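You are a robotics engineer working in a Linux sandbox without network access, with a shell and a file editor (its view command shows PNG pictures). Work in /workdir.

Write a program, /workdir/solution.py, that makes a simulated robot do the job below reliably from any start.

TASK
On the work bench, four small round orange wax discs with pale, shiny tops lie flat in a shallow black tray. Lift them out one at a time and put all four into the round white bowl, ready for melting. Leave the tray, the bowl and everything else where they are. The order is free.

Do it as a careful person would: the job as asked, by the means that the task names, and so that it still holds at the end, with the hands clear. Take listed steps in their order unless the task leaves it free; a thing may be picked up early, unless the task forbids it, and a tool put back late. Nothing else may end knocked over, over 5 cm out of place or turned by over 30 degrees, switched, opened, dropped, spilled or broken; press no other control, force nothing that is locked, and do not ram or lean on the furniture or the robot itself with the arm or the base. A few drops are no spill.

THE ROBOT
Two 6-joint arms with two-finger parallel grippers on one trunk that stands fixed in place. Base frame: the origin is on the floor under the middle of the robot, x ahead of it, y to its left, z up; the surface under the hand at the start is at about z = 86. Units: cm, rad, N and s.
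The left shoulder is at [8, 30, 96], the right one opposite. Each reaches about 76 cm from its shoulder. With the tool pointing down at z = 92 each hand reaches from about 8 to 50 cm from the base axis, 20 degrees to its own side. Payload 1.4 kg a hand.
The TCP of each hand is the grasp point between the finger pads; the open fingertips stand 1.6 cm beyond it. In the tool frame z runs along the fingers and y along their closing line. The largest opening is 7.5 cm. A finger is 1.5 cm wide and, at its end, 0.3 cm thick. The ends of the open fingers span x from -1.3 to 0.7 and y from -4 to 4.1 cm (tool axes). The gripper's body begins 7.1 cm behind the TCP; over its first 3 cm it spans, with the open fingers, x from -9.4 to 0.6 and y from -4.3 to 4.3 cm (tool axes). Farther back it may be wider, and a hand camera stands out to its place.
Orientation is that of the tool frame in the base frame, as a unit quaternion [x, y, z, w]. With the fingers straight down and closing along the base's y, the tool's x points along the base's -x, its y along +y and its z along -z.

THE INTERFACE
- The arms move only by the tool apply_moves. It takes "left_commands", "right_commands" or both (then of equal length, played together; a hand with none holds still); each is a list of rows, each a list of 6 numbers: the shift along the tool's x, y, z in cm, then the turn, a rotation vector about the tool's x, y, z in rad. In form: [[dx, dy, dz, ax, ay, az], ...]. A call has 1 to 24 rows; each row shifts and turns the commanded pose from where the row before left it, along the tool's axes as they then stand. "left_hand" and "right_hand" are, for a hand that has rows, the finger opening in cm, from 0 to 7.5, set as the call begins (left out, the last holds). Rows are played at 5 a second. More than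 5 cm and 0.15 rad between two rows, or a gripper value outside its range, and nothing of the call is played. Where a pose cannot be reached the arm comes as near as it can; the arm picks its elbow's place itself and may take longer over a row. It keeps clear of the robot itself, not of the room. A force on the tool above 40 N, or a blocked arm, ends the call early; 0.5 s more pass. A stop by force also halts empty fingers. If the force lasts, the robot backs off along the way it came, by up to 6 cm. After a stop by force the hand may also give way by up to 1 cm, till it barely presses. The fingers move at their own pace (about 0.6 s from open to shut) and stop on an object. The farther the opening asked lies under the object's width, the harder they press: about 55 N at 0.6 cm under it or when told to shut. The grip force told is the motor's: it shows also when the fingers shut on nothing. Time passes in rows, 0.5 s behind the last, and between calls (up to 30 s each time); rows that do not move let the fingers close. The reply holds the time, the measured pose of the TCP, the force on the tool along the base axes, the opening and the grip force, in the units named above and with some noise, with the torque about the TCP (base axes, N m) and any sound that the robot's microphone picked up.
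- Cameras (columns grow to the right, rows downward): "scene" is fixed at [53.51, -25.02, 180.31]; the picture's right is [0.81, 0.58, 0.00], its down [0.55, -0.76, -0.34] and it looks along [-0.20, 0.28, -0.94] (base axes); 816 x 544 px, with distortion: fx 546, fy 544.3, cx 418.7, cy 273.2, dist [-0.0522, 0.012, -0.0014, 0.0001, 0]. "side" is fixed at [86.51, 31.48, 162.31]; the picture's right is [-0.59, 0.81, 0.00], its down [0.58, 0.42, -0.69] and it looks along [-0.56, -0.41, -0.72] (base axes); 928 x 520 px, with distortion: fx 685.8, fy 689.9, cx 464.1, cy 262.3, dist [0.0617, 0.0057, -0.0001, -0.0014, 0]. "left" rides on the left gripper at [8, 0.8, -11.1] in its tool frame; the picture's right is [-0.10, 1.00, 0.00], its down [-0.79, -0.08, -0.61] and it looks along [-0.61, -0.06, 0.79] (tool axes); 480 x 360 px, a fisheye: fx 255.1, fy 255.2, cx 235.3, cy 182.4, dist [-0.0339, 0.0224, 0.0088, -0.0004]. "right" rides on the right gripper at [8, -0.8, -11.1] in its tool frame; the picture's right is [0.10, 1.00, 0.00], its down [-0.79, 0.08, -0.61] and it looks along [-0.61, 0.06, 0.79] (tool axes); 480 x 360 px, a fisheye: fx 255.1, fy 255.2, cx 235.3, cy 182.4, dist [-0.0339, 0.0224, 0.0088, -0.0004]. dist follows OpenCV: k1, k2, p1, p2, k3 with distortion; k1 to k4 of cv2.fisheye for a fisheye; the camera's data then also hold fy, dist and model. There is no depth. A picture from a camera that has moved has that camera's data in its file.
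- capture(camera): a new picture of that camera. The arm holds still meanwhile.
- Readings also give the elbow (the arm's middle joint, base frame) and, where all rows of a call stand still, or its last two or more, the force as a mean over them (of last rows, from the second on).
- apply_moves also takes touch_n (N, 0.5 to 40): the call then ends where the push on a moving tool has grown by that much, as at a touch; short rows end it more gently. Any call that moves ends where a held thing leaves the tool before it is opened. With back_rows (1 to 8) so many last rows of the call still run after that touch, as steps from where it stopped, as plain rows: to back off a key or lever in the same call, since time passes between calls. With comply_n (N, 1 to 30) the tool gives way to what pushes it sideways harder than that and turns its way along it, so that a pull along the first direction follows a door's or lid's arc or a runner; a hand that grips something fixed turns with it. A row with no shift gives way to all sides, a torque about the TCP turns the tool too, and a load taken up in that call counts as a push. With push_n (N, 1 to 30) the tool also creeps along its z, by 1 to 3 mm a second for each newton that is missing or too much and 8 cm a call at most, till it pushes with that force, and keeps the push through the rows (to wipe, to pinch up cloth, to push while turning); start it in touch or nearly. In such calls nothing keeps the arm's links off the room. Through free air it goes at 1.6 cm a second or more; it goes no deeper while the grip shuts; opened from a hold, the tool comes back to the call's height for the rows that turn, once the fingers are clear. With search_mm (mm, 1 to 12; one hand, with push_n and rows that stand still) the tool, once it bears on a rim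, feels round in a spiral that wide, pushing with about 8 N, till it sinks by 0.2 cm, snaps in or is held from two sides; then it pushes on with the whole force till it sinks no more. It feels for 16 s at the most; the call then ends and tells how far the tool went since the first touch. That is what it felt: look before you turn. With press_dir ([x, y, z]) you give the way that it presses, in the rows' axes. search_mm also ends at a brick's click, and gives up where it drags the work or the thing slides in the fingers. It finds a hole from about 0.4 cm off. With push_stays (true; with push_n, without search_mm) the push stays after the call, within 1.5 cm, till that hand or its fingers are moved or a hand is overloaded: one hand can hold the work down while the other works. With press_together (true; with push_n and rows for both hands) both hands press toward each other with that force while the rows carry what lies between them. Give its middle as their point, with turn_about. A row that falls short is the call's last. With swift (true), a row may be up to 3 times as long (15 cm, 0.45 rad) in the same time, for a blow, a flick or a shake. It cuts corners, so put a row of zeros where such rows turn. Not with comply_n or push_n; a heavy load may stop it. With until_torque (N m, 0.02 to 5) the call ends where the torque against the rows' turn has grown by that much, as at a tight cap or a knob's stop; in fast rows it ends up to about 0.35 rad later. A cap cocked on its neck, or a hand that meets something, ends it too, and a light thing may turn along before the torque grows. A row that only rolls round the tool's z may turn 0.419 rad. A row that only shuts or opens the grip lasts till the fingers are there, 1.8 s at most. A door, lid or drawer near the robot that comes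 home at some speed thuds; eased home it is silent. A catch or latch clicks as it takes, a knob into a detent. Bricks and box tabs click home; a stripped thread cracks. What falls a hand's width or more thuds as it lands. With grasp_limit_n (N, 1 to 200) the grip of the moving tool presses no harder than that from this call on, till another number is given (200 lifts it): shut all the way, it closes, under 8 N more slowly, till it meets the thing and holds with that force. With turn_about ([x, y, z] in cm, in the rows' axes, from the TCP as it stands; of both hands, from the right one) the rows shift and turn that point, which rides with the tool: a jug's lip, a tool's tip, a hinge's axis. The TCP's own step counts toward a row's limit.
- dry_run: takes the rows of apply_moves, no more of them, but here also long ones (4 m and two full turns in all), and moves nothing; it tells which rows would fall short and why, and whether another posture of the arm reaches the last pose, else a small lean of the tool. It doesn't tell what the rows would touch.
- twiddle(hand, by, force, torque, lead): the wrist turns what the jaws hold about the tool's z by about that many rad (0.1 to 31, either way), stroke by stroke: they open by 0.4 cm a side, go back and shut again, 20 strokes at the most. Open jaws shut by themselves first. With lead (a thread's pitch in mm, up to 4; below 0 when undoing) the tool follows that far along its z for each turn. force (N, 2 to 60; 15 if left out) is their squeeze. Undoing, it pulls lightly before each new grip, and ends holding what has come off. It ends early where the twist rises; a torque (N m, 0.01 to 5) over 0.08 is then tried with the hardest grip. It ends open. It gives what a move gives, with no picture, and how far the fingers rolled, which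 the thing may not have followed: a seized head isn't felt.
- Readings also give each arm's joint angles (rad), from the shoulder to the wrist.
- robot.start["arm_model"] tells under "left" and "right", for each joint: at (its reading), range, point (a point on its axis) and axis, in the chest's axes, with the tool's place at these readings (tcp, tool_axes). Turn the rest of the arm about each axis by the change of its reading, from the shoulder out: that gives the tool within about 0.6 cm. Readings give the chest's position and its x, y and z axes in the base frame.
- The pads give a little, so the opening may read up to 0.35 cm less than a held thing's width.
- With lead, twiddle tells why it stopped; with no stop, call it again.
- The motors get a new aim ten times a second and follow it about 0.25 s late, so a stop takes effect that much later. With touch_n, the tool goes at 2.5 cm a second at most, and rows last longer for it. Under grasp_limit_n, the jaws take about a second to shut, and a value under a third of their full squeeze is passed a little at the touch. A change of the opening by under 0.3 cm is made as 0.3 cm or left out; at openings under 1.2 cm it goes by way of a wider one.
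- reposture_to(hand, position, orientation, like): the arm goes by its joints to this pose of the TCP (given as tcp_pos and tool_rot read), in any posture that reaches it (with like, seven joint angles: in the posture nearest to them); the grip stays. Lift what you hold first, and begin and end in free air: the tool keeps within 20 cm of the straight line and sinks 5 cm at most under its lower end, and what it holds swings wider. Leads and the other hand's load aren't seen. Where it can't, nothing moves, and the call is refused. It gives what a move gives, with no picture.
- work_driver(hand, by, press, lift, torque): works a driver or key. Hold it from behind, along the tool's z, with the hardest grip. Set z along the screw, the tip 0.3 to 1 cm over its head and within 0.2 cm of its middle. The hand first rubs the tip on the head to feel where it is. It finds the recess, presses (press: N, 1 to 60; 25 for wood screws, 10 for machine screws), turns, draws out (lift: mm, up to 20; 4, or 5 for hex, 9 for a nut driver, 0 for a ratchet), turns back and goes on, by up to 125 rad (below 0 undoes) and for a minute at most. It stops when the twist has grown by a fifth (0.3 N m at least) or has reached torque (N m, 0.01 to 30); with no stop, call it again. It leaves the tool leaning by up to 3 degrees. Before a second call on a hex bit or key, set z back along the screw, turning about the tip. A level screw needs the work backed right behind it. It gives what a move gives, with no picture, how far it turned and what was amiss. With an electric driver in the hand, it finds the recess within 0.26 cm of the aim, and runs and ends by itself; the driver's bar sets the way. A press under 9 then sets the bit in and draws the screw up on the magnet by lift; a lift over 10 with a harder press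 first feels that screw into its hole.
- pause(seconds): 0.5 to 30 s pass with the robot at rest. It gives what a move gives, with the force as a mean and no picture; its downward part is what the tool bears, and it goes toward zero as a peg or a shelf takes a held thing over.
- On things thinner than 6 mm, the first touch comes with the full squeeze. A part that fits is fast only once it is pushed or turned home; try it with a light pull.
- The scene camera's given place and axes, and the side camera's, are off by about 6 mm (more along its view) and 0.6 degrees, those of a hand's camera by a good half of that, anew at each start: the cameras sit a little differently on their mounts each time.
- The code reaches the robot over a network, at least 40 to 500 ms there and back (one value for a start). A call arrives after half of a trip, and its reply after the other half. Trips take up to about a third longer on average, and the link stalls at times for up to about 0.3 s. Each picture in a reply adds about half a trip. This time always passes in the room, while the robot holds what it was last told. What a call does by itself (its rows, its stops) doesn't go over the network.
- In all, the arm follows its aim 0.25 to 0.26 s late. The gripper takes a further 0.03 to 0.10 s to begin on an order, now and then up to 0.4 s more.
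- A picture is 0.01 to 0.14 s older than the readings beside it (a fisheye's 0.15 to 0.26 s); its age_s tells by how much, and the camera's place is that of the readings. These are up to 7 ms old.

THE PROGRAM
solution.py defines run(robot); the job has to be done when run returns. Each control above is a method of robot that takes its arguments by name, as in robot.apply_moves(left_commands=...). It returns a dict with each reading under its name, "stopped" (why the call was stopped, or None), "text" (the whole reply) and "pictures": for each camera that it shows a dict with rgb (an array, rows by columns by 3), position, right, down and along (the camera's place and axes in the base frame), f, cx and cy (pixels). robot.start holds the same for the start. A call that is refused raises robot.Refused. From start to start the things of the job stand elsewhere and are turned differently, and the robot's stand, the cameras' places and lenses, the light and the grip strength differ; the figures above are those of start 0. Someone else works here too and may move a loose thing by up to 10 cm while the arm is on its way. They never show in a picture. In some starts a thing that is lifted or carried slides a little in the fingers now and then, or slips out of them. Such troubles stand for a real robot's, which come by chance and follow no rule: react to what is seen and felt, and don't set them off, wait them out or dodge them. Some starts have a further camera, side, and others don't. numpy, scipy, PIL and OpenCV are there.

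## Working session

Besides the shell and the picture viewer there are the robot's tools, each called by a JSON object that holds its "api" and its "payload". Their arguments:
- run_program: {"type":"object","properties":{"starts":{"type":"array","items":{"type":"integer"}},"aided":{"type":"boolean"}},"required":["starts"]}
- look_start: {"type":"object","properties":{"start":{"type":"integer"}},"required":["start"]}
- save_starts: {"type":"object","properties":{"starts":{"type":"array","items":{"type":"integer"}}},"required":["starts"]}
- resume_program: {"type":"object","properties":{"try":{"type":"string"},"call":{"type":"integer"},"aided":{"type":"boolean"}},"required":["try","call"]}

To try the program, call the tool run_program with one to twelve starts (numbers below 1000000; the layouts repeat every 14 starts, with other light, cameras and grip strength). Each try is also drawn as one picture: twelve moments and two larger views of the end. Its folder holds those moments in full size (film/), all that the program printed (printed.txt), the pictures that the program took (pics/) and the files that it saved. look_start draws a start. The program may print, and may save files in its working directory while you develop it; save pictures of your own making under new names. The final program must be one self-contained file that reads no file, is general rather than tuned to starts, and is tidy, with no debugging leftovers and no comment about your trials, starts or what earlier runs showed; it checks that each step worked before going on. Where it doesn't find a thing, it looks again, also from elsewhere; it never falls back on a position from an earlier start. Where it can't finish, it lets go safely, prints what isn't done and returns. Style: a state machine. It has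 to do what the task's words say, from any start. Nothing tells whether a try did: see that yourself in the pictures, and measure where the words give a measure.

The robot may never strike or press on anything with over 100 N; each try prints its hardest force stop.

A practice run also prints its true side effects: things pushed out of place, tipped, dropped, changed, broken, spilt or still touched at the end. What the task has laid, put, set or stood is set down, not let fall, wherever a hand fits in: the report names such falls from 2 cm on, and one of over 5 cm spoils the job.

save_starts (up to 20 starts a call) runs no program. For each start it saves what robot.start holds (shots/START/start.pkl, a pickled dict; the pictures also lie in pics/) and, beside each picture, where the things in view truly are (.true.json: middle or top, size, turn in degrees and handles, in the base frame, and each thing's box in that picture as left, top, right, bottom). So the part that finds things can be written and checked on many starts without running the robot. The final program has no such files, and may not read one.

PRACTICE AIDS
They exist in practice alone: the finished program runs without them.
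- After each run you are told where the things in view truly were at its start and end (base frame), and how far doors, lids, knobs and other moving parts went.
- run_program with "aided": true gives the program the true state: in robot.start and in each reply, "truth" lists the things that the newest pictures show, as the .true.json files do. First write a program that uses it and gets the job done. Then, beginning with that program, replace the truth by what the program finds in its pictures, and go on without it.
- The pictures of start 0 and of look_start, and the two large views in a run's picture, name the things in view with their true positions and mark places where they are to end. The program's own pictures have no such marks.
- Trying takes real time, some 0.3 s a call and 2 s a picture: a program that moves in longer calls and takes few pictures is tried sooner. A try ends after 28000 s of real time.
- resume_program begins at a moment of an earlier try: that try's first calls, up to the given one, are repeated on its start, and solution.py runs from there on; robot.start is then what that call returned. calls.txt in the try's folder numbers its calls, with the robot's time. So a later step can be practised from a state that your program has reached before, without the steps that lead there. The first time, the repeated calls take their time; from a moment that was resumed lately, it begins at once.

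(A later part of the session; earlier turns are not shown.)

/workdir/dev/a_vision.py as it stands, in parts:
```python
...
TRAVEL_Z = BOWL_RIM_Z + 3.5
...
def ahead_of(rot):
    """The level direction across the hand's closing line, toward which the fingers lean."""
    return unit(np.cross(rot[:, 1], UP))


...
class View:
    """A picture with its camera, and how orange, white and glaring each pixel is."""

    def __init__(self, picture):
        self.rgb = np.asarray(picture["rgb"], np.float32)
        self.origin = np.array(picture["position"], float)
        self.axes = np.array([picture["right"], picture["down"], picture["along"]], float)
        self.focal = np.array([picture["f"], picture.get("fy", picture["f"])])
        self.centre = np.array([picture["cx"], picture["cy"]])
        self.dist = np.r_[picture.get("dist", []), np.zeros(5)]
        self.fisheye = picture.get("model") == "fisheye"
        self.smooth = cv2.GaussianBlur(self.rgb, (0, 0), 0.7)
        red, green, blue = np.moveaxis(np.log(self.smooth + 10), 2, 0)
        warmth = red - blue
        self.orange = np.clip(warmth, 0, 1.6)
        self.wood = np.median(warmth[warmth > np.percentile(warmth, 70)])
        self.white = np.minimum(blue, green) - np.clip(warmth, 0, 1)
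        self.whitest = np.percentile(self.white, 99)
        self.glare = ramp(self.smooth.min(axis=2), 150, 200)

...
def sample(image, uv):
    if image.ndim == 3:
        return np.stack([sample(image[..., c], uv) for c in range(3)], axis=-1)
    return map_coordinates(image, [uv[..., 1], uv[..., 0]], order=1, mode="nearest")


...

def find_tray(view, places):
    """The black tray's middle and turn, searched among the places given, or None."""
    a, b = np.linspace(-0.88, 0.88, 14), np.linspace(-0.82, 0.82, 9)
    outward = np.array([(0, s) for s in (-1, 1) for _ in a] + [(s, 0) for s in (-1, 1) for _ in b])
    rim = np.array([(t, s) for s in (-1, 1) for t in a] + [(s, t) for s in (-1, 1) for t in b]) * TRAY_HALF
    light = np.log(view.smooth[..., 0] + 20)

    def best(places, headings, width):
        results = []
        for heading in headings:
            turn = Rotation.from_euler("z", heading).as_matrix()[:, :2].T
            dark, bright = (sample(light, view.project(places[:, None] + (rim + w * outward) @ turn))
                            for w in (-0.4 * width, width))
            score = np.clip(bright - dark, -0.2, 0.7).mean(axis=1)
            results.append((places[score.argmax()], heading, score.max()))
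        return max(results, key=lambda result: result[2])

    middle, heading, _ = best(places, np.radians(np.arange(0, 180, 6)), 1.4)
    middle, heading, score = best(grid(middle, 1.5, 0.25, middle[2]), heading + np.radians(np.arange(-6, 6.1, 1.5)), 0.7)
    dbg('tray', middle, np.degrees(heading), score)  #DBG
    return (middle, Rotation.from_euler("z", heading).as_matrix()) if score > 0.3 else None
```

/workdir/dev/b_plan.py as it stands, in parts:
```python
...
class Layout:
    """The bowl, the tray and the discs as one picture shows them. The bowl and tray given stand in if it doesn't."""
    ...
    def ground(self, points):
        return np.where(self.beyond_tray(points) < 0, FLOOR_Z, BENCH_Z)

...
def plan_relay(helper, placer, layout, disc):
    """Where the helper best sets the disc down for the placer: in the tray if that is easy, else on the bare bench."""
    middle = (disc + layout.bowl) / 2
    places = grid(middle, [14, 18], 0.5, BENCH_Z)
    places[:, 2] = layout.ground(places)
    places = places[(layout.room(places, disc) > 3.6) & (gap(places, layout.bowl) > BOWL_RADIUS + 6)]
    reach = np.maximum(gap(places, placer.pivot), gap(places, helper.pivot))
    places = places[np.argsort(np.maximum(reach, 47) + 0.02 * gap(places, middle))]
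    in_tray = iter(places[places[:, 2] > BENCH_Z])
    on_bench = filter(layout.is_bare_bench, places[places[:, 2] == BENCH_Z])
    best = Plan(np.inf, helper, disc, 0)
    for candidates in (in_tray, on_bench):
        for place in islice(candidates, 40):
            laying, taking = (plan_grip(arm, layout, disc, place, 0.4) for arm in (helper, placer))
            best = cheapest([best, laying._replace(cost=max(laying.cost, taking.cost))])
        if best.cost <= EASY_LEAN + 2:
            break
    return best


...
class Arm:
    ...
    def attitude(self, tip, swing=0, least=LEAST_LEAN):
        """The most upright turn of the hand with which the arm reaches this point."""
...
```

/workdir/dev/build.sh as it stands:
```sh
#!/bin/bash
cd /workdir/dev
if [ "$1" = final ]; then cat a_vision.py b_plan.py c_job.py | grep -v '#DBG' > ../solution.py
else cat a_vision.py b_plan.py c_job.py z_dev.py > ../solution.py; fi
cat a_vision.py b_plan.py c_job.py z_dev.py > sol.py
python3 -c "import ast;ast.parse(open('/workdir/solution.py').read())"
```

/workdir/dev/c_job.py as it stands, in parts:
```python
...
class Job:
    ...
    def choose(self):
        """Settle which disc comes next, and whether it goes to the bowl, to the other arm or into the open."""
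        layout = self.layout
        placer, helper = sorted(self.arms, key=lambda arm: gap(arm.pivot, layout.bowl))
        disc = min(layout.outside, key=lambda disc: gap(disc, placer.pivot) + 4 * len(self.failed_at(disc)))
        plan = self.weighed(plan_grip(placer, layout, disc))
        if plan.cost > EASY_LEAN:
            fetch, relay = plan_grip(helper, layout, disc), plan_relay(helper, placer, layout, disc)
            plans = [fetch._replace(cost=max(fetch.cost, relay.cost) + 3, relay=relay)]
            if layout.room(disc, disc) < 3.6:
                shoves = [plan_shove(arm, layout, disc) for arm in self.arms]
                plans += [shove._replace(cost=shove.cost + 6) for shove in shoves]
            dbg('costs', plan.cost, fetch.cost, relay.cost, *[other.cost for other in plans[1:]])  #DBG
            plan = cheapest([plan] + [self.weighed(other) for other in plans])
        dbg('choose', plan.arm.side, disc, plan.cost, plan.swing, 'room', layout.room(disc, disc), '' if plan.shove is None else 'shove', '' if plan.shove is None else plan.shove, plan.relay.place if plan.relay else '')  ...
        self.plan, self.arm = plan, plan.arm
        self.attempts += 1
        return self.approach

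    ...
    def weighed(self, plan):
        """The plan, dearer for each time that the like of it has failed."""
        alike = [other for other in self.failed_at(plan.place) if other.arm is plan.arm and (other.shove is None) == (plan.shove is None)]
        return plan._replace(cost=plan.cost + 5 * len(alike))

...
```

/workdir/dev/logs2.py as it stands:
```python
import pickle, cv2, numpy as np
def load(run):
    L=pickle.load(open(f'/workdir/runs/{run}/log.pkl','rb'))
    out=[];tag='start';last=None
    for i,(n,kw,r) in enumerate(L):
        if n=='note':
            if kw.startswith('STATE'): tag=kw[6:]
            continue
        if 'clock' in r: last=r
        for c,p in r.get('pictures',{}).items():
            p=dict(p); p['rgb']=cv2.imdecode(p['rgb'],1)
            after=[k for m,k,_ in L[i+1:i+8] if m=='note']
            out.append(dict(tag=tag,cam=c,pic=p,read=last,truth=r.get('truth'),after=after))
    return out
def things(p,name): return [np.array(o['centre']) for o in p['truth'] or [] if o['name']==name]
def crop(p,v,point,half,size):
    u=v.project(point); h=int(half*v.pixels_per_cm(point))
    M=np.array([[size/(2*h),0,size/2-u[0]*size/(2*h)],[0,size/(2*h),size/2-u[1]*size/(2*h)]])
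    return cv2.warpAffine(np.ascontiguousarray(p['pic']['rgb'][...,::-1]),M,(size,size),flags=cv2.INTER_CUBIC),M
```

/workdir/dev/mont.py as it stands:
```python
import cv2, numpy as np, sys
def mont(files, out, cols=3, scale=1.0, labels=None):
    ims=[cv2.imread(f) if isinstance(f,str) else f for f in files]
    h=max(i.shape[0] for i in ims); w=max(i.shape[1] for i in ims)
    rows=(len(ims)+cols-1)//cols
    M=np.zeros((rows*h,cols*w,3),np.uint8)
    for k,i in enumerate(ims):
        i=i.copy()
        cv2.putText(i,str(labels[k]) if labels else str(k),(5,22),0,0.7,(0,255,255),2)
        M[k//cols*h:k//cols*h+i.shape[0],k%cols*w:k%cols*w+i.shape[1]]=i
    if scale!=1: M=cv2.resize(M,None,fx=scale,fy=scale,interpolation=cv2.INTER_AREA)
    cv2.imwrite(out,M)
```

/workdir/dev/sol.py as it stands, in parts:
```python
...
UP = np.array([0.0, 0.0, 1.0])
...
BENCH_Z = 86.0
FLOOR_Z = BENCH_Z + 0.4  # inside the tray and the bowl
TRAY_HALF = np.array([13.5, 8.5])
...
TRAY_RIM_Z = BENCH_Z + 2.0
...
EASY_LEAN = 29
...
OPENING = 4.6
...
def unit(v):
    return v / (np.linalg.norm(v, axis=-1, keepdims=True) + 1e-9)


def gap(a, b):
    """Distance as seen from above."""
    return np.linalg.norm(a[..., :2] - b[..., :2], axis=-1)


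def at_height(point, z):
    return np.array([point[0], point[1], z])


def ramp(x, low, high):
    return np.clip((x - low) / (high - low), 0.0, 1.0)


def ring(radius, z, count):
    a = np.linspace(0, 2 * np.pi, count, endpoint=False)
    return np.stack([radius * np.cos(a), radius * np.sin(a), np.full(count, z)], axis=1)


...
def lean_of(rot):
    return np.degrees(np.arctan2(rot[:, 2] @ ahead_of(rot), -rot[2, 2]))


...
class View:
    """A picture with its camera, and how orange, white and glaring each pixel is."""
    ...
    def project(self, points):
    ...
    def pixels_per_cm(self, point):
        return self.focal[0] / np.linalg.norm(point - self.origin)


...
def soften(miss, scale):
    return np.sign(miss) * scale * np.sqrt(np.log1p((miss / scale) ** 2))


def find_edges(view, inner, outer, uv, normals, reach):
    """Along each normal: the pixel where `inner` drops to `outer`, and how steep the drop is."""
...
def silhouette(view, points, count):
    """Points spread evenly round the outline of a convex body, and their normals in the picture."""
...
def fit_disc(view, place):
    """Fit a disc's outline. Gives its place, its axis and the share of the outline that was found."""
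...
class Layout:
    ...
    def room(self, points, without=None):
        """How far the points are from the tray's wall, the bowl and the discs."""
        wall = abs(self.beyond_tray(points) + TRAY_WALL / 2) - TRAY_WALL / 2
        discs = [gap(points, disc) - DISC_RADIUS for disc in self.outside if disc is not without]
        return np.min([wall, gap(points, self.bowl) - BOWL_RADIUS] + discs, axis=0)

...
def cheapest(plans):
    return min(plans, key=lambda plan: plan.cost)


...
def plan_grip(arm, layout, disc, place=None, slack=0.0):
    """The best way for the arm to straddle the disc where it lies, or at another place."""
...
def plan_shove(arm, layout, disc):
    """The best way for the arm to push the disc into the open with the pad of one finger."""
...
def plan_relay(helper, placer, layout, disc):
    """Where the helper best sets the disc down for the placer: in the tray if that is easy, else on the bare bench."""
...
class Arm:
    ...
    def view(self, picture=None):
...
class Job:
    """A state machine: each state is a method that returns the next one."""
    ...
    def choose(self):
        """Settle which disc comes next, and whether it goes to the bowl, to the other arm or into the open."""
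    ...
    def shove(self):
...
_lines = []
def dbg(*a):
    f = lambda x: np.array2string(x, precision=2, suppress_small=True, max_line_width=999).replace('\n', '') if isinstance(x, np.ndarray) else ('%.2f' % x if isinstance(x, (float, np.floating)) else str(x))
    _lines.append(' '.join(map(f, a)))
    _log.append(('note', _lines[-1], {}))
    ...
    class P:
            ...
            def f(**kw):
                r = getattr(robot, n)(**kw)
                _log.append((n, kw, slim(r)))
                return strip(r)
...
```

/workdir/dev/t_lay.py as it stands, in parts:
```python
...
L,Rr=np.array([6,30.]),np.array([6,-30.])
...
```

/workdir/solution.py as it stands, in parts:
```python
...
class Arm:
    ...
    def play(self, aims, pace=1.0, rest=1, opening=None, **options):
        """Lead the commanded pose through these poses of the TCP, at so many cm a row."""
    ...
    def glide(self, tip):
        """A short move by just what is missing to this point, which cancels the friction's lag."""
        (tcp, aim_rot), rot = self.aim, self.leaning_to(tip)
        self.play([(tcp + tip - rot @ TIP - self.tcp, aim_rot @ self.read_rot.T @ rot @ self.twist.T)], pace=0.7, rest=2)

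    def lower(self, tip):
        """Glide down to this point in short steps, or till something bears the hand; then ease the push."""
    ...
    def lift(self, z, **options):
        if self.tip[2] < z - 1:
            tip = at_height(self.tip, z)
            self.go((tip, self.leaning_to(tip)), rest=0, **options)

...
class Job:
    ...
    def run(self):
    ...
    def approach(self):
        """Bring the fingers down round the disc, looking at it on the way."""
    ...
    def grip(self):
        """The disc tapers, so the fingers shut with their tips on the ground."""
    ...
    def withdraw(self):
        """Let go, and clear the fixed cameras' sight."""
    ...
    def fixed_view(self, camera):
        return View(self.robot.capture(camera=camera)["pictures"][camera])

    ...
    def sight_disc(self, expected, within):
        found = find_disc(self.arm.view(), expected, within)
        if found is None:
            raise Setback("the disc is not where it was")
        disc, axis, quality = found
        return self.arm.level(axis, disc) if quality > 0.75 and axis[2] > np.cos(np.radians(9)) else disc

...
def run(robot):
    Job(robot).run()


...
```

```bash
cd /workdir/dev && sed -i 's/layout.room(places, disc) > 3.6)/layout.room(places, disc) > 4.0)/' b_plan.py && ./build.sh && cat > t_plan2.py <<'EOF'
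from sol import *
import sol,pickle,time,sys
from multiprocessing import Pool
np.set_printoptions(precision=1,suppress=True,linewidth=200)
def one(s):
    st=pickle.load(open(f'../shots/{s}/start.pkl','rb'))
    class Rb: start=st
    j=Job(Rb())
    j.layout=L=Layout(View(st['pictures']['scene']))
    res=[]
    for dx,dy in [(-6.28,11.28),(-3,11.28),(0,11.28),(0,10.6),(3,11.28),(5.3,11.28),(6.28,11.28),(6.28,8),(6.28,0),(6.28,-11.28),(3,-11.28),(-3,-11.28),(-6.28,-11.28),(-6.28,0),(-6.28,9),(0,15.4),(5,15.4)]:
        d=at_height(L.tray[0]+[dx,dy,0],0); d[2]=L.ground(d)
        L.outside=[d]; out=[]; tm=0
        while L.outside and len(out)<6:
            t=time.time(); j.choose(); p=j.plan; tm=max(tm,time.time()-t)
            lean=lean_of(p.arm.attitude(p.place+4*UP,p.swing))
            tag='%s c%d l%d s%d'%(p.arm.side[0],p.cost,lean,p.swing)
            if p.shove is not None:
                out.append('S'+tag+' '+str(p.shove[:2])+' rho%.1f'%abs((p.aside+np.sign(p.shove@p.arm.attitude(p.place+4*UP,p.swing)[:,1])*-OPENING/2*p.arm.attitude(p.place+4*UP,p.swing)[:,1])@unit(p.shove))); L.outside=[p.place+0.9*p.shove]
            elif p.relay: out.append('R'+tag); break
            else: out.append('L'+tag); break
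        res.append('%d %s t%.1f  %s'%(s,(dx,dy),tm,' | '.join(out)))
    return res
with Pool(3) as P:
    for r in P.map(one,[12,0,10]): print('\n'.join(r))
EOF
nproc; python3 t_plan2.py; cat t_lay.py
```

```text
2
12 (-6.28, 11.28) t0.2  Sr c66 l21 s0 [ 2. -3.] rho1.7 | Ll c29 l29 s0
12 (-3, 11.28) t0.6  Sr c46 l27 s0 [ 3.2 -1.7] rho2.2 | Rr c33 l30 s0
12 (0, 11.28) t0.6  Sr c53 l33 s15 [ 3.5 -1. ] rho2.2 | Sl c46 l40 s0 [-3.1 -1.8] rho2.2 | Rr c33 l30 s0
12 (0, 10.6) t0.7  Sr c37 l31 s0 [ 3.1 -1.9] rho2.2 | Rr c38 l35 s0
12 (3, 11.28) t0.5  Sl c62 l40 s-15 [-3.5 -1. ] rho2.2 | Sr c37 l31 s0 [ 3.1 -1.9] rho2.2 | Rr c38 l35 s0
12 (5.3, 11.28) t0.4  Sl c70 l45 s-15 [-3.5 -1. ] rho2.2 | Rr c43 l36 s15
12 (6.28, 11.28) t0.3  Sl c87 l45 s0 [-3.1 -1.9] rho1.9 | Rr c40 l37 s0
12 (6.28, 8) t0.3  Rr c66 l42 s-15
12 (6.28, 0) t0.5  Rr c46 l35 s0
12 (6.28, -11.28) t0.2  Sr c70 l31 s15 [-2.8  2.2] rho1.7 | Rr c32 l25 s0
12 (3, -11.28) t0.4  Sr c48 l25 s30 [-3.3  1.4] rho1.9 | Sr c24 l18 s0 [-1.5  3.3] rho2.2 | Rr c32 l16 s0
12 (-3, -11.28) t0.4  Rr c34 l18 s80
12 (-6.28, -11.28) t0.2  Sr c52 l7 s-15 [2.1 2.9] rho1.7 | Rr c33 l9 s0
12 (-6.28, 0) t0.4  Sr c30 l10 s-15 [ 1.3 -3.3] rho2.2 | Sr c16 l10 s0 [ 1.1 -3.4] rho2.2 | Rr c32 l11 s0
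12 (-6.28, 9) t0.3  Rr c32 l20 s-30
12 (0, 15.4) t0.4  Sl c56 l29 s0 [3.  1.9] rho1.9 | Ll c33 l33 s0
12 (5, 15.4) t0.4  Sl c75 l40 s15 [2.3 2.7] rho1.7 | Ll c41 l41 s0
0 (-6.28, 11.28) t0.2  Sr c58 l7 s0 [ 2.6 -2.5] rho2.2 | Ll c27 l27 s0
0 (-3, 11.28) t0.4  Rr c30 l14 s60
0 (0, 11.28) t0.5  Sr c38 l18 s15 [ 3.4 -1.1] rho2.2 | Rr c30 l24 s30
0 (0, 10.6) t0.6  Sr c23 l17 s0 [ 3.  -1.9] rho2.2 | Rr c30 l20 s0
0 (3, 11.28) t0.4  Rr c51 l37 s60
0 (5.3, 11.28) t0.5  Sl c64 l39 s0 [-3.3 -1.5] rho1.7 | Sr c27 l21 s0 [ 1.5 -3.3] rho2.2 | Rr c30 l21 s0
0 (6.28, 11.28) t0.2  Sr c76 l37 s-45 [-2.8 -2.3] rho1.7 | Rr c30 l23 s0
0 (6.28, 8) t0.3  Rr c37 l27 s-15
0 (6.28, 0) t0.4  Rr c32 l22 s-15
0 (6.28, -11.28) t0.2  Sr c64 l18 s15 [-2.6  2.5] rho1.9 | Rr c30 l13 s0
0 (3, -11.28) t0.4  Sr c34 l12 s45 [-3.5  0.8] rho2.2 | Sr c16 l7 s15 [-2.7  2.4] rho2.2 | Rr c30 l7 s0
0 (-3, -11.28) t0.3  Rr c30 l7 s80
0 (-6.28, -11.28) t0.2  Sr c57 l7 s-15 [2.4 2.7] rho1.7 | Rr c30 l7 s0
0 (-6.28, 0) t0.4  Sr c25 l7 s0 [ 1.1 -3.4] rho2.2 | Sr c13 l7 s0 [ 1.7 -3.2] rho2.2 | Rr c30 l7 s0
0 (-6.28, 9) t0.4  Sr c25 l7 s0 [ 0.9 -3.5] rho2.2 | Sr c13 l7 s0 [ 1.5 -3.3] rho2.2 | Rr c30 l7 s0
0 (0, 15.4) t0.4  Sr c44 l22 s15 [-3.5  0.8] rho2.2 | Rr c30 l18 s30
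0 (5, 15.4) t0.4  Sr c58 l31 s15 [-3.5  1. ] rho1.9 | Sr c37 l26 s15 [-3.5  0.8] rho2.2 | Ll c30 l21 s0
10 (-6.28, 11.28) t0.2  Sr c58 l7 s0 [ 2.6 -2.4] rho2.2 | Ll c7 l7 s0
10 (-3, 11.28) t0.0  Ll c17 l7 s-45
10 (0, 11.28) t0.0  Ll c17 l7 s-45
10 (0, 10.6) t0.0  Ll c10 l7 s-30
10 (3, 11.28) t0.0  Ll c19 l9 s-45
10 (5.3, 11.28) t0.4  Sl c37 l13 s0 [-3.2 -1.6] rho1.7 | Ll c11 l10 s0
10 (6.28, 11.28) t0.4  Sl c61 l15 s15 [-2.7 -2.4] rho1.9 | Ll c14 l14 s0
10 (6.28, 8) t0.0  Ll c28 l20 s30
10 (6.28, 0) t0.7  Rr c20 l9 s-30
10 (6.28, -11.28) t0.4  Sr c58 l7 s0 [-2.5  2.6] rho2.2 | Rr c10 l7 s0
10 (3, -11.28) t0.5  Rr c23 l7 s80
10 (-3, -11.28) t0.6  Rr c23 l7 s60
10 (-6.28, -11.28) t0.5  Sr c59 l7 s-30 [2.4 2.7] rho1.7 | Rr c10 l7 s0
10 (-6.28, 0) t0.0  Ll c22 l12 s45
10 (-6.28, 9) t0.0  Ll c17 l7 s45
10 (0, 15.4) t0.0  Ll c20 l7 s-60
10 (5, 15.4) t0.0  Ll c20 l7 s-60
import json,glob,numpy as np
from scipy.spatial.transform import Rotation
def tool(az,t): return Rotation.from_euler('ZY',[az,-t]).as_matrix()@np.diag([-1.,1,-1])
def reach(p,R,piv,m=0.7):
    W=p+R@[-4.3,0,-16.7]; u=np.r_[W[:2]-piv,0]; r=np.linalg.norm(u); u/=r
    a=np.arctan2(R[2,2],R[:,2]@u)
    out=r-2-7.37*np.cos(a); dz=W[2]-96-7.37*np.sin(a); d=np.hypot(out,dz)
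    if d>51.6-m: return False
    inc=np.arctan2(dz,out)-np.arccos(np.clip((d*d+25.2**2-26.4**2)/(2*d*25.2),-1,1))
    return inc-a<np.radians(100)
def need(p,piv,z=89.8):
    for t in range(5,70):
        R=tool(np.arctan2(p[1]-piv[1],p[0]-piv[0]),np.radians(t))
        q=np.r_[(p-R@[0.2,0,1.6])[:2],z]
        if reach(q,R,piv): return t
    return 99
L,Rr=np.array([6,30.]),np.array([6,-30.])
for s in list(range(14))+[14,28,15,29]:
    T=json.load(open(glob.glob(f'../shots/{s}/pics/*scene.true.json')[0]))['things']
    g=lambda n:[np.array(o['centre']) for o in T if o['name']==n]
    B,Tr,D=g('washing bowl')[0],g('makeup tray')[0],g('wax disc')
    yaw=[o['yaw'] for o in T if o['name']=='makeup tray']
    hx=[o['handles'][0][0] for o in T if 'drawer' in o['name'] and 'handles' in o]
    s1=Tr+[-4,9,0]; s2=Tr+[-4,18,0]
    print(s,'tray',Tr,yaw,'bowl',B[:2],'h',hx[:2],'L',sorted(need(d,L) for d in D),'R',sorted(need(d,Rr) for d in D),'inTray',need(s1,L),need(s1,Rr),'bench',need(s2,L),need(s2,Rr),round(np.linalg.norm((s2-B)[:2]),1),'bowl',need(B,L,88),need(B,L,95.5))
```

```bash
cd /workdir/dev && python3 - <<'EOF'
c=open('c_job.py').read()
i=c.index('        plan = self.weighed(plan_grip(placer'); j=c.index("        dbg('choose'")
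c=c[:i]+'''        plan = self.weighed(plan_grip(placer, layout, disc))
        if plan.cost > EASY_LEAN:
            fetch, relay = self.weighed(plan_grip(helper, layout, disc)), plan_relay(helper, placer, layout, disc)
            dbg('costs', plan.cost, fetch.cost, relay.cost)  #DBG
            if max(fetch.cost, relay.cost) < plan.cost - 3:
                plan = fetch._replace(relay=relay)
        if plan.cost > EASY_LEAN and layout.room(disc, disc) < 3.6:
            shove = cheapest(self.weighed(plan_shove(arm, layout, disc)) for arm in self.arms)
            dbg('costs shove', shove.cost)  #DBG
            if shove.cost < plan.cost:
                plan = shove
'''+c[j:]
open('c_job.py','w').write(c)
EOF
./build.sh; python3 t_plan2.py | head -34
cat > t_det.py <<'EOF'
from sol import *
import sol,pickle,json,glob,sys
from multiprocessing import Pool
def one(s):
    st=pickle.load(open(f'../shots/{s}/start.pkl','rb')); out=[]
    for cam in ('scene','side'):
        if cam not in st['pictures']: continue
        T=json.load(open(glob.glob(f'../shots/{s}/pics/*{cam}.true.json')[0]))['things']
        D=[np.array(o['centre']) for o in T if o['name']=='wax disc']
        Tr=[np.array(o['centre']) for o in T if o['name']=='makeup tray']
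        sol._lines.clear()
        L=Layout(View(st['pictures'][cam]))
        c=[l for l in sol._lines if l.startswith('cand')]
        sc=[tuple(map(float,l.split()[-2:])) for l in c]
        pos=[np.array(l[l.index('[')+1:l.index(']')].split(),float) for l in c]
        good=[x for x,p in zip(sc,pos) if D and min(gap(p,d) for d in D)<2.8]; bad=[(x,p.round()[:2].tolist()) for x,p in zip(sc,pos) if not(D and min(gap(p,d) for d in D)<2.8)]
        rel=max([min(gap(o-L.tray[0],d-Tr[0]) for d in D) for o in L.outside]) if L.tray and Tr else -1
        out.append((s,cam,len(L.outside),len(D),L.bowl is not None,len(L.inside),round(rel,2),min(good,key=sum,default=None),max(bad,key=lambda b:sum(b[0]),default=None)))
    return out
with Pool(2) as P:
    R=[r for rs in P.map(one,range(int(sys.argv[1]),int(sys.argv[2]))) for r in rs]
for r in R:
    if r[2]!=4 or not r[4] or r[5] or r[6]>0.4 or r[6]<0 or (r[8] and (r[8][0][1]>0.55)): print(r)
for cam in('scene','side'):
    print(cam,sum(r[1]==cam for r in R),'rel err',np.percentile([r[6] for r in R if r[1]==cam and r[6]>=0],[50,90,100]),'worst good',sorted([r[7] for r in R if r[1]==cam and r[7]],key=sum)[:3])
EOF
python3 t_det.py 0 40
```

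```text
12 (-6.28, 11.28) t0.4  Sr c60 l21 s0 [ 2. -3.] rho1.7 | Ll c29 l29 s0
12 (-3, 11.28) t0.5  Sr c40 l27 s0 [ 3.2 -1.7] rho2.2 | Rr c30 l30 s0
12 (0, 11.28) t0.7  Sr c47 l33 s15 [ 3.5 -1. ] rho2.2 | Sl c40 l40 s0 [-3.1 -1.8] rho2.2 | Rr c30 l30 s0
12 (0, 10.6) t0.4  Sr c31 l31 s0 [ 3.1 -1.9] rho2.2 | Rr c35 l35 s0
12 (3, 11.28) t0.5  Sl c56 l40 s-15 [-3.5 -1. ] rho2.2 | Sr c31 l31 s0 [ 3.1 -1.9] rho2.2 | Rr c35 l35 s0
12 (5.3, 11.28) t0.4  Sl c64 l45 s-15 [-3.5 -1. ] rho2.2 | Sr c39 l35 s0 [ 2.4 -2.6] rho2.2 | Rr c37 l37 s0
12 (6.28, 11.28) t0.3  Sl c81 l45 s0 [-3.1 -1.9] rho1.9 | Rr c37 l37 s0
12 (6.28, 8) t0.3  Rr c63 l42 s-15
12 (6.28, 0) t0.3  Rr c43 l35 s0
12 (6.28, -11.28) t0.1  Sr c64 l31 s15 [-2.8  2.2] rho1.7 | Rr c25 l25 s0
12 (3, -11.28) t0.3  Sr c42 l25 s30 [-3.3  1.4] rho1.9 | Rr c26 l18 s-15
12 (-3, -11.28) t0.2  Sr c30 l11 s-45 [3.3 1.4] rho2.2 | Rr c26 l19 s30
12 (-6.28, -11.28) t0.1  Sr c46 l7 s-15 [2.1 2.9] rho1.7 | Rr c9 l9 s0
12 (-6.28, 0) t0.1  Rr c17 l10 s-15
12 (-6.28, 9) t0.1  Rr c28 l20 s-30
12 (0, 15.4) t0.3  Sl c50 l29 s0 [3.  1.9] rho1.9 | Ll c33 l33 s0
12 (5, 15.4) t0.3  Sl c69 l40 s15 [2.3 2.7] rho1.7 | Ll c41 l41 s0
0 (-6.28, 11.28) t0.4  Sr c52 l7 s0 [ 2.6 -2.5] rho2.2 | Ll c27 l27 s0
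0 (-3, 11.28) t0.1  Rr c25 l14 s60
0 (0, 11.28) t0.6  Sr c32 l18 s15 [ 3.4 -1.1] rho2.2 | Rr c27 l24 s30
0 (0, 10.6) t0.1  Rr c25 l20 s45
0 (3, 11.28) t0.4  Rr c48 l37 s60
0 (5.3, 11.28) t0.4  Sl c58 l39 s0 [-3.3 -1.5] rho1.7 | Rr c23 l21 s15
0 (6.28, 11.28) t0.3  Sr c70 l37 s-45 [-2.8 -2.3] rho1.7 | Rr c23 l23 s0
0 (6.28, 8) t0.3  Rr c34 l27 s-15
0 (6.28, 0) t0.4  Rr c29 l22 s-15
0 (6.28, -11.28) t0.2  Sr c58 l18 s15 [-2.6  2.5] rho1.9 | Rr c13 l13 s0
0 (3, -11.28) t0.3  Sr c28 l12 s45 [-3.5  0.8] rho2.2 | Rr c13 l7 s60
0 (-3, -11.28) t0.1  Rr c20 l7 s80
0 (-6.28, -11.28) t0.2  Sr c51 l7 s-15 [2.4 2.7] rho1.7 | Rr c7 l7 s0
0 (-6.28, 0) t0.1  Rr c14 l7 s-15
0 (-6.28, 9) t0.1  Rr c15 l7 s-30
0 (0, 15.4) t0.4  Sr c38 l22 s15 [-3.5  0.8] rho2.2 | Rr c25 l18 s30
0 (5, 15.4) t0.4  Sr c52 l31 s15 [-3.5  1. ] rho1.9 | Sr c31 l26 s15 [-3.5  0.8] rho2.2 | Ll c30 l21 s0
(3, 'side', 4, 4, True, 0, np.float64(0.44), (0.94, 1.0), None)
(4, 'side', 4, 4, True, 0, np.float64(0.45), (1.12, 1.0), ((0.3, 0.4), [65.0, -3.0]))
(5, 'side', 4, 4, True, 0, np.float64(0.64), (0.9, 0.96), ((0.21, 0.42), [69.0, -7.0]))
(11, 'side', 4, 4, True, 0, np.float64(0.75), (0.78, 1.0), ((0.27, 0.47), [64.0, -4.0]))
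(15, 'scene', 4, 4, True, 0, np.float64(0.58), (0.78, 1.0), None)
(18, 'side', 4, 4, True, 0, np.float64(0.5), (0.9, 0.96), ((0.24, 0.33), [64.0, -12.0]))
(19, 'scene', 4, 4, True, 0, np.float64(0.57), (1.19, 0.96), ((0.32, 0.45), [69.0, 0.0]))
(20, 'side', 4, 4, True, 0, np.float64(0.84), (0.96, 0.73), ((0.45, 0.38), [69.0, -14.0]))
(23, 'scene', 4, 4, True, 0, np.float64(0.56), (0.81, 0.88), None)
(23, 'side', 4, 4, True, 0, np.float64(0.42), (0.75, 1.0), ((0.31, 0.28), [68.0, -12.0]))
(24, 'side', 4, 4, True, 0, np.float64(0.68), (0.71, 0.95), ((0.37, 0.42), [64.0, -7.0]))
(25, 'side', 4, 4, True, 0, np.float64(0.49), (0.92, 0.93), ((0.32, 0.55), [64.0, -12.0]))
(27, 'side', 2, 4, True, 0, np.float64(0.25), (0.93, 0.95), ((0.22, 0.39), [60.0, 7.0]))
(28, 'side', 4, 4, True, 0, np.float64(0.45), (1.2, 0.96), ((0.43, 0.41), [69.0, -17.0]))
(32, 'side', 4, 4, True, 0, np.float64(0.53), (1.07, 0.96), ((0.27, 0.56), [69.0, -10.0]))
(33, 'scene', 4, 4, True, 0, np.float64(0.87), (1.14, 1.0), ((0.3, 0.37), [63.0, -7.0]))
(33, 'side', 4, 4, True, 0, np.float64(0.64), (1.18, 0.96), ((0.28, 0.55), [69.0, -0.0]))
(34, 'side', 4, 4, True, 0, np.float64(0.5), (0.85, 1.0), ((0.31, 0.34), [74.0, -14.0]))
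(36, 'side', 4, 4, True, 0, np.float64(0.44), (0.95, 0.94), ((0.23, 0.32), [68.0, -6.0]))
scene 40 rel err [0.32  0.416 0.87 ] worst good [(0.7, 0.91), (0.81, 0.88), (0.81, 0.93)]
side 40 rel err [0.38 0.64 0.84] worst good [(0.71, 0.95), (0.75, 0.92), (0.96, 0.73)]
```

```bash
cd /workdir/dev && cat > t_tray.py <<'EOF'
from sol import *
import sol,pickle,json,glob,sys
from mont import mont
from logs2 import crop
from multiprocessing import Pool
np.set_printoptions(precision=2,suppress=True,linewidth=200)
def fit_tray(view, middle, heading, base=0.0, rad=1.2):
    corners = np.vstack([ring(rad, 0, 16) + np.r_[(TRAY_HALF - rad) * s, 0] for s in product((-1, 1), repeat=2)])
    body = np.vstack([corners + TRAY_RIM_Z * UP, corners * np.r_[1 - base / TRAY_HALF, 1] + (BENCH_Z+0.2) * UP])
    dark = -np.log(view.smooth[..., 0] + 20)
    def pose(x, points):
        return Rotation.from_euler("z", x[2]).apply(points*[1+x[3],1+x[3],1]) + [x[0], x[1], 0]
    def miss(x):
        return np.sum((view.project(pose(x, outline)) - found) * normals, axis=1)
    x = np.r_[middle[:2], heading,0]
    for reach in np.maximum(view.pixels_per_cm(middle) * np.array([0.8, 0.4, 0.2]), 1.5):
        points, normals = silhouette(view, pose(x, body), 100)
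        outline = Rotation.from_euler("z", -x[2]).apply(points - [x[0], x[1], 0])/[1+x[3],1+x[3],1]
        found, drop = find_edges(view, dark, dark, view.project(points), normals, reach)
        weight = ramp(drop, 0.15, 0.4)
        x = least_squares(lambda x: weight * soften(miss(x), reach / 3), x).x
    return x, np.mean(weight * (abs(miss(x)) < 1.0)), found, weight
def one(s):
    st=pickle.load(open(f'../shots/{s}/start.pkl','rb')); out=[]
    for cam in ('scene','side'):
        T=json.load(open(glob.glob(f'../shots/{s}/pics/*{cam}.true.json')[0]))['things']
        D=[np.array(o['centre']) for o in T if o['name']=='wax disc']
        Tr=[np.array(o['centre']) for o in T if o['name']=='makeup tray'][0]
        v=View(st['pictures'][cam]); L=Layout(v)
        if len(L.outside)!=4: continue
        m,turn=L.tray; h=np.arctan2(turn[1,0],turn[0,0])
        c=np.mean(L.outside,axis=0); t=np.mean(D,axis=0)-Tr
        F=[fit_disc(v,d) for d in L.outside]
        c2=np.mean([f[0]+unit(f[0]+.8*UP-v.origin)*(FLOOR_Z-f[0][2])/unit(f[0]+.8*UP-v.origin)[2] for f in F],axis=0)
        w=unit((m-v.origin)*[1,1,0]); r=[(c-m-t)@w,np.cross(c-m-t,w)[2]]
        for base in (0,0.3):
            x,q,found,weight=fit_tray(v,m,h,base)
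            e=c-np.r_[x[:2],0]-t;e2=c2-np.r_[x[:2],0]-t
            r+=[e@w,np.cross(e,w)[2],e2@w,np.cross(e2,w)[2],x[3]*100,q]
        im,M=crop(dict(pic=st['pictures'][cam]),v,m,17,400)
        for u,ww in zip(found,weight):
            cc=M@np.r_[u,1]; cv2.circle(im,(int(cc[0]),int(cc[1])),1,(0,int(255*ww),int(255*(1-ww))),-1)
        out.append((cam,r,im,s))
    return out
with Pool(2) as P:
    R=[r for rs in P.map(one,range(40)) for r in rs]
for cam in('scene','side'):
    A=np.array([r[1] for r in R if r[0]==cam]); print(cam,'\nmean',A.mean(0),'\nsd  ',A.std(0),'\nmax ',abs(A).max(0),'\nminq',A[:,-1].min())
S=[r for r in R if r[3] in (33,15,19,20)]
mont([r[2] for r in S],'m0.png',4,0.9,[r[0]+str(r[3]) for r in S])
EOF
python3 t_tray.py
```

```text
scene 
mean [-0.02 -0.06 -0.08  0.01  0.04 -0.   -1.22  0.87  0.01 -0.01  0.14 -0.03 -0.66  0.84] 
sd   [0.18 0.19 0.26 0.06 0.24 0.07 1.5  0.1  0.24 0.07 0.24 0.09 1.44 0.11] 
max  [0.59 0.52 1.45 0.22 1.53 0.18 6.96 1.   1.45 0.2  1.53 0.21 6.96 1.  ] 
minq 0.6319607496261597
side 
mean [ 0.22  0.04 -0.27 -0.01  0.08 -0.01 -1.19  0.78 -0.12 -0.01  0.23 -0.01 -0.31  0.8 ] 
sd   [0.19 0.2  0.19 0.05 0.17 0.06 1.21 0.16 0.1  0.07 0.08 0.07 0.76 0.16] 
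max  [0.71 0.56 0.49 0.15 0.78 0.19 4.66 0.98 0.36 0.19 0.61 0.17 2.34 0.99] 
minq 0.43770501017570496
```

View /workdir/dev/m0.png

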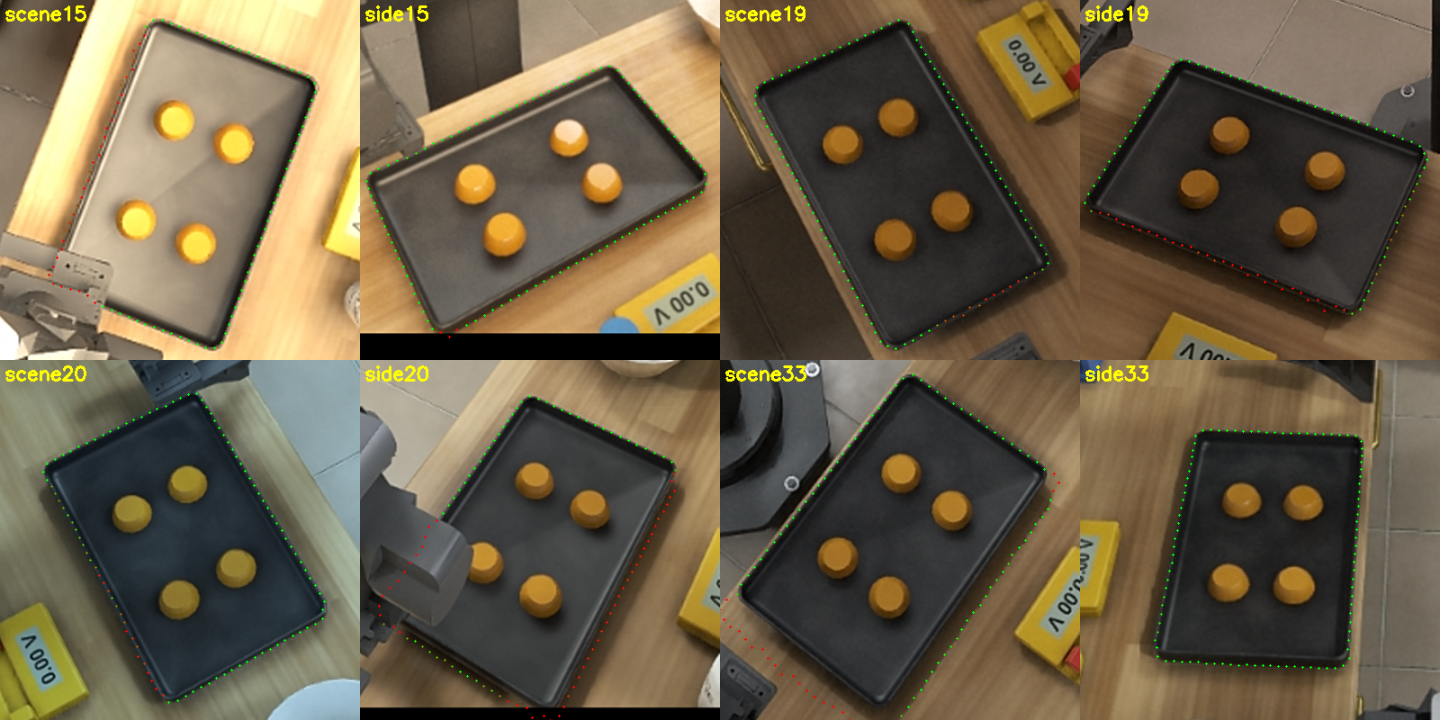

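```bash
cd /workdir/dev && sed -i 's/    dark = -np.log(view.smooth\[..., 0\] + 20)/    dark = -view.orange - K*np.log(view.smooth[..., 0] + 20)/; s/weight = ramp(drop, 0.15, 0.4)/weight = ramp(drop, 0.08, 0.25)/; s/lambda x: weight \* soften(miss(x), reach \/ 3), x)/lambda x: np.r_[weight * soften(miss(x), reach \/ 3), x[3]\/0.003], x)/; s/^def fit_tray/K=float(sys.argv[1])\ndef fit_tray/; s/for base in (0,0.3)/for base in (0.3,0.6)/' t_tray.py && python3 t_tray.py 0.5 && python3 t_tray.py 0.2
```

```text
scene 
mean [-0.02 -0.06 -0.03 -0.02  0.09 -0.04 -0.48  0.83 -0.01 -0.03  0.11 -0.05 -0.4   0.8 ] 
sd   [0.18 0.19 0.07 0.1  0.08 0.1  0.36 0.13 0.09 0.11 0.11 0.11 0.37 0.13] 
max  [0.59 0.52 0.18 0.23 0.25 0.29 1.09 1.   0.2  0.24 0.33 0.29 1.09 1.  ] 
minq 0.47999998927116394
side 
mean [ 0.22  0.04 -0.15 -0.    0.2   0.   -0.27  0.86  0.02 -0.01  0.37 -0.01  0.22  0.82] 
sd   [0.19 0.2  0.08 0.07 0.07 0.07 0.33 0.1  0.11 0.09 0.12 0.08 0.44 0.12] 
max  [0.71 0.56 0.49 0.16 0.28 0.18 1.02 0.99 0.35 0.25 0.55 0.28 1.07 0.99] 
minq 0.5604058504104614
scene 
mean [-0.02 -0.06 -0.04 -0.02  0.08 -0.03 -0.51  0.81 -0.03 -0.02  0.09 -0.04 -0.44  0.8 ] 
sd   [0.18 0.19 0.08 0.11 0.08 0.11 0.36 0.14 0.1  0.12 0.11 0.12 0.39 0.13] 
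max  [0.59 0.52 0.34 0.28 0.21 0.3  1.38 1.   0.25 0.24 0.34 0.3  1.38 1.  ] 
minq 0.5099999904632568
side 
mean [ 0.22  0.04 -0.15 -0.01  0.2  -0.   -0.27  0.83 -0.01 -0.01  0.34 -0.01  0.15  0.79] 
sd   [0.19 0.2  0.09 0.07 0.09 0.07 0.31 0.11 0.14 0.09 0.16 0.09 0.46 0.13] 
max  [0.71 0.56 0.52 0.15 0.41 0.18 0.92 0.97 0.43 0.21 0.53 0.2  1.1  0.98] 
minq 0.4849625527858734
```

View /workdir/dev/m0.png

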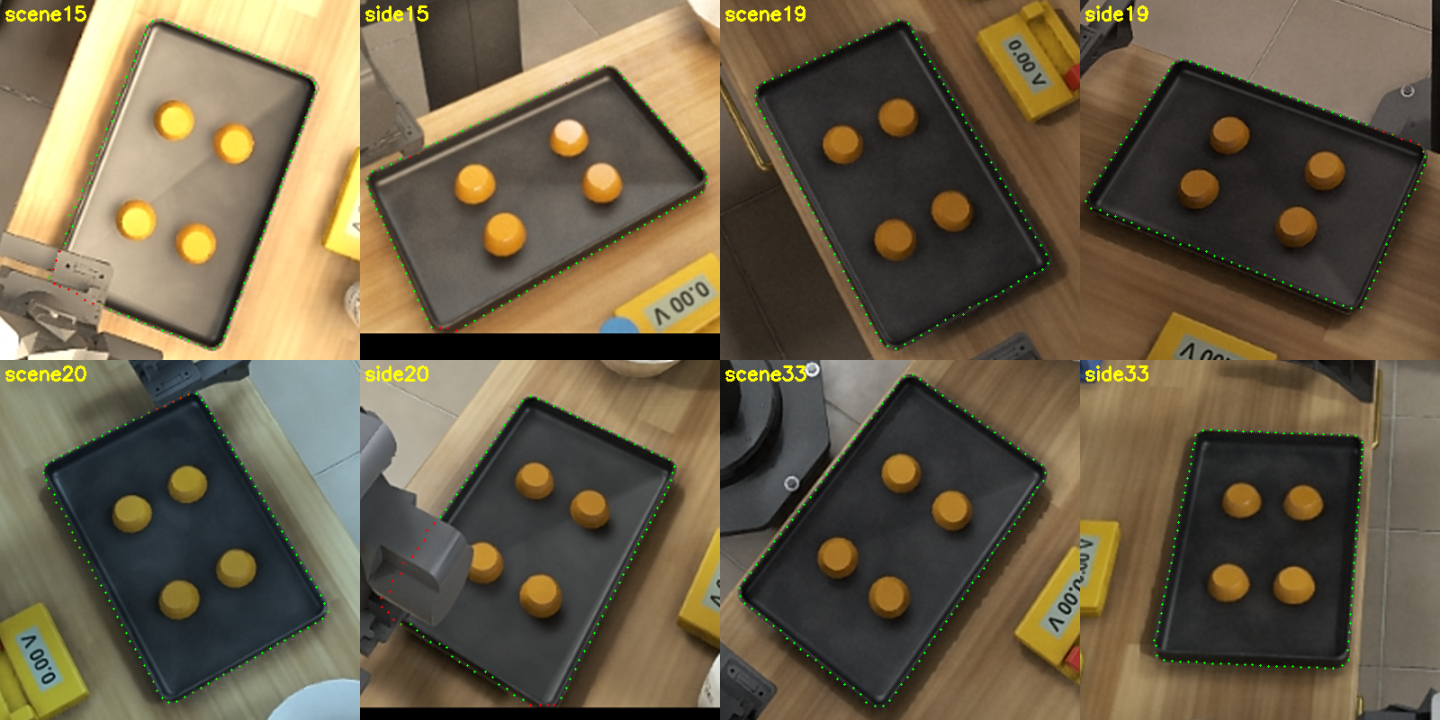

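```bash
cd /workdir/dev && python3 - <<'EOF'
a=open('a_vision.py').read()
i=a.index('def find_tray')
a=a[:i]+'''def fit_tray(view, middle, heading):
    """Fit the tray's outline. Gives its middle, its turn and the share of the outline that was found."""
    def pose(x, points):
        return Rotation.from_euler("z", x[2]).apply(points) + at_height(x, 0)

    def miss(x):
        return np.sum((view.project(pose(x, outline)) - found) * normals, axis=1)

    body = np.vstack([ring(1.2, 0, 16) + at_height((TRAY_HALF - 1.2 - inset) * corner, z)
                      for inset, z in ((0.0, TRAY_RIM_Z), (0.35, BENCH_Z + 0.2)) for corner in product((-1, 1), repeat=2)])
    black = -view.orange - 0.5 * view.light
    x = np.r_[middle[:2], heading]
    for reach in np.maximum(view.pixels_per_cm(middle) * np.array([1.5, 0.8, 0.4, 0.2]), 1.5):
        points, normals = silhouette(view, pose(x, body), 100)
        outline = Rotation.from_euler("z", -x[2]).apply(points - at_height(x, 0))
        found, drop = find_edges(view, black, black, view.project(points), normals, reach)
        weight = ramp(drop, 0.08, 0.25)
        x = least_squares(lambda x: weight * soften(miss(x), reach / 3), x).x
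    quality = np.mean(weight * (abs(miss(x)) < max(1.2, 0.25 * view.pixels_per_cm(middle))))
    return at_height(x, FLOOR_Z), Rotation.from_euler("z", x[2]).as_matrix(), quality


def find_tray(view, places):
    """The black tray's middle and turn, searched among the places given, or None."""
    a, b = np.linspace(-0.88, 0.88, 14), np.linspace(-0.82, 0.82, 9)
    outward = np.array([(0, s) for s in (-1, 1) for _ in a] + [(s, 0) for s in (-1, 1) for _ in b])
    rim = np.array([(t, s) for s in (-1, 1) for t in a] + [(s, t) for s in (-1, 1) for t in b]) * TRAY_HALF
    black, guesses = -view.orange - 0.5 * view.light, []
    for heading in np.radians(np.arange(0, 180, 6)):
        turn = Rotation.from_euler("z", heading).as_matrix()[:, :2].T
        inside, around = (sample(black, view.project(places[:, None] + (rim + d * outward) @ turn)) for d in (-0.6, 1.4))
        score = np.clip(inside - around, -0.2, 0.7).mean(axis=1)
        guesses.append((score.max(), places[score.argmax()], heading))
    middle, turn, quality = fit_tray(view, *max(guesses, key=lambda guess: guess[0])[1:])
    dbg('tray', middle, np.degrees(np.arctan2(turn[1, 0], turn[0, 0])), quality)  #DBG
    return (middle, turn) if quality > 0.45 else None
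'''
a=a.replace('''    black = -view.orange - 0.5 * view.light
''','').replace('find_edges(view, black, black,','find_edges(view, view.black, view.black,')
a=a.replace('''    black, guesses = -view.orange - 0.5 * view.light, []''','''    guesses = []''').replace('sample(black,','sample(view.black,')
a=a.replace('''        self.white = np.minimum''','''        self.black = -self.orange - 0.5 * red
        self.white = np.minimum''').replace('how orange, white and glaring','how orange, black, white and glaring')
open('a_vision.py','w').write(a)
EOF
cat > x_walls.py <<'EOF'


TARGETS = {12: [(-6.28, 11.28), (2, 11.28), (6.28, -11.28), (-2, -11.28)],
           0: [(6.28, 11.28), (-1, 11.28), (6.28, 0), (-6.28, -11.28)],
           3: [(-3, 11.28), (4, 11.28), (-6.28, 0), (3, -11.28)]}
class WallJob(Job):
    def prepare(self):
        Job.prepare(self); self.withdraw()
        arm = self.arm = self.arms[1]
        L0 = Layout(self.fixed_view('scene'))
        key = 12 if L0.tray[0][0] > 55.5 else 0 if L0.tray[0][0] > 50.7 else 3
        done = []
        for t in TARGETS[key]:
          for _ in range(3):
            try:
                L = self.layout = Layout(self.fixed_view('scene'))
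                t = np.array(t); n = unit(np.r_[np.sign(t) * (abs(t) > [6.2, 11.2]), 0])
                goal = at_height(L.tray[0][:2] + t, FLOOR_Z); back = 2.6 * n / abs(n).max()
                free = [d for d in L.outside if all(gap(d, g) > 2.5 for g in done)]
                disc = min(free, key=lambda d: gap(d, goal))
                self.plan = plan_grip(arm, L, disc)._replace(relay=plan_grip(arm, L, disc, goal - back))
                self.approach(); self.grip(); self.relay()
                arm.play([], rest=4, opening=OPENING)
                place = goal - back + self.offset
                arm.glide(arm.tip + 3.5 * UP)
                place = self.sight_disc(place, 2)
                arm.play([], rest=4, opening=0.0)
                tip = place - 3.0 * n - 0.5 * ahead_of(arm.rot) + 0.5 * UP
                arm.glide(tip + 2.3 * UP); arm.lower(tip)
                for k in (0.33, 0.67, 1): arm.glide(tip + k * (back + 0.7 * n))
                arm.glide(arm.tip - 0.8 * n); arm.lift(TRAVEL_Z)
                done.append(goal); self.withdraw()
                break
            except Setback as e:
                dbg('setup setback', e); self.withdraw()
        dbg('SETUP DONE', len([1 for n, _, _ in _log if n not in ('note', 'start')]))
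        return self.survey
def _run(robot):
    WallJob(robot).run()
EOF
./build.sh && python3 t_det.py 0 40 && cat x_walls.py >> ../solution.py
```

```text
(15, 'scene', 4, 4, True, 0, np.float64(0.45), (0.78, 1.0), None)
(20, 'side', 4, 4, True, 0, np.float64(0.44), (0.96, 0.73), ((0.45, 0.38), [69.0, -14.0]))
(26, 'scene', 4, 4, True, 0, np.float64(0.42), (1.07, 0.95), ((0.21, 0.34), [74.0, -4.0]))
(27, 'side', 2, 4, True, 0, np.float64(0.2), (0.93, 0.95), ((0.22, 0.39), [60.0, 7.0]))
(28, 'scene', 4, 4, True, 0, np.float64(0.54), (1.24, 0.93), ((0.36, 0.42), [67.0, -18.0]))
(29, 'scene', 4, 4, True, 0, np.float64(0.49), (1.3, 0.95), ((0.3, 0.44), [68.0, -14.0]))
(32, 'side', 4, 4, True, 0, np.float64(0.57), (1.07, 0.96), ((0.27, 0.56), [69.0, -10.0]))
(33, 'scene', 4, 4, True, 0, np.float64(0.48), (1.14, 1.0), ((0.3, 0.37), [63.0, -7.0]))
scene 40 rel err [0.21  0.423 0.54 ] worst good [(0.7, 0.91), (0.81, 0.88), (0.81, 0.93)]
side 40 rel err [0.2   0.381 0.57 ] worst good [(0.71, 0.95), (0.75, 0.92), (0.96, 0.73)]
```

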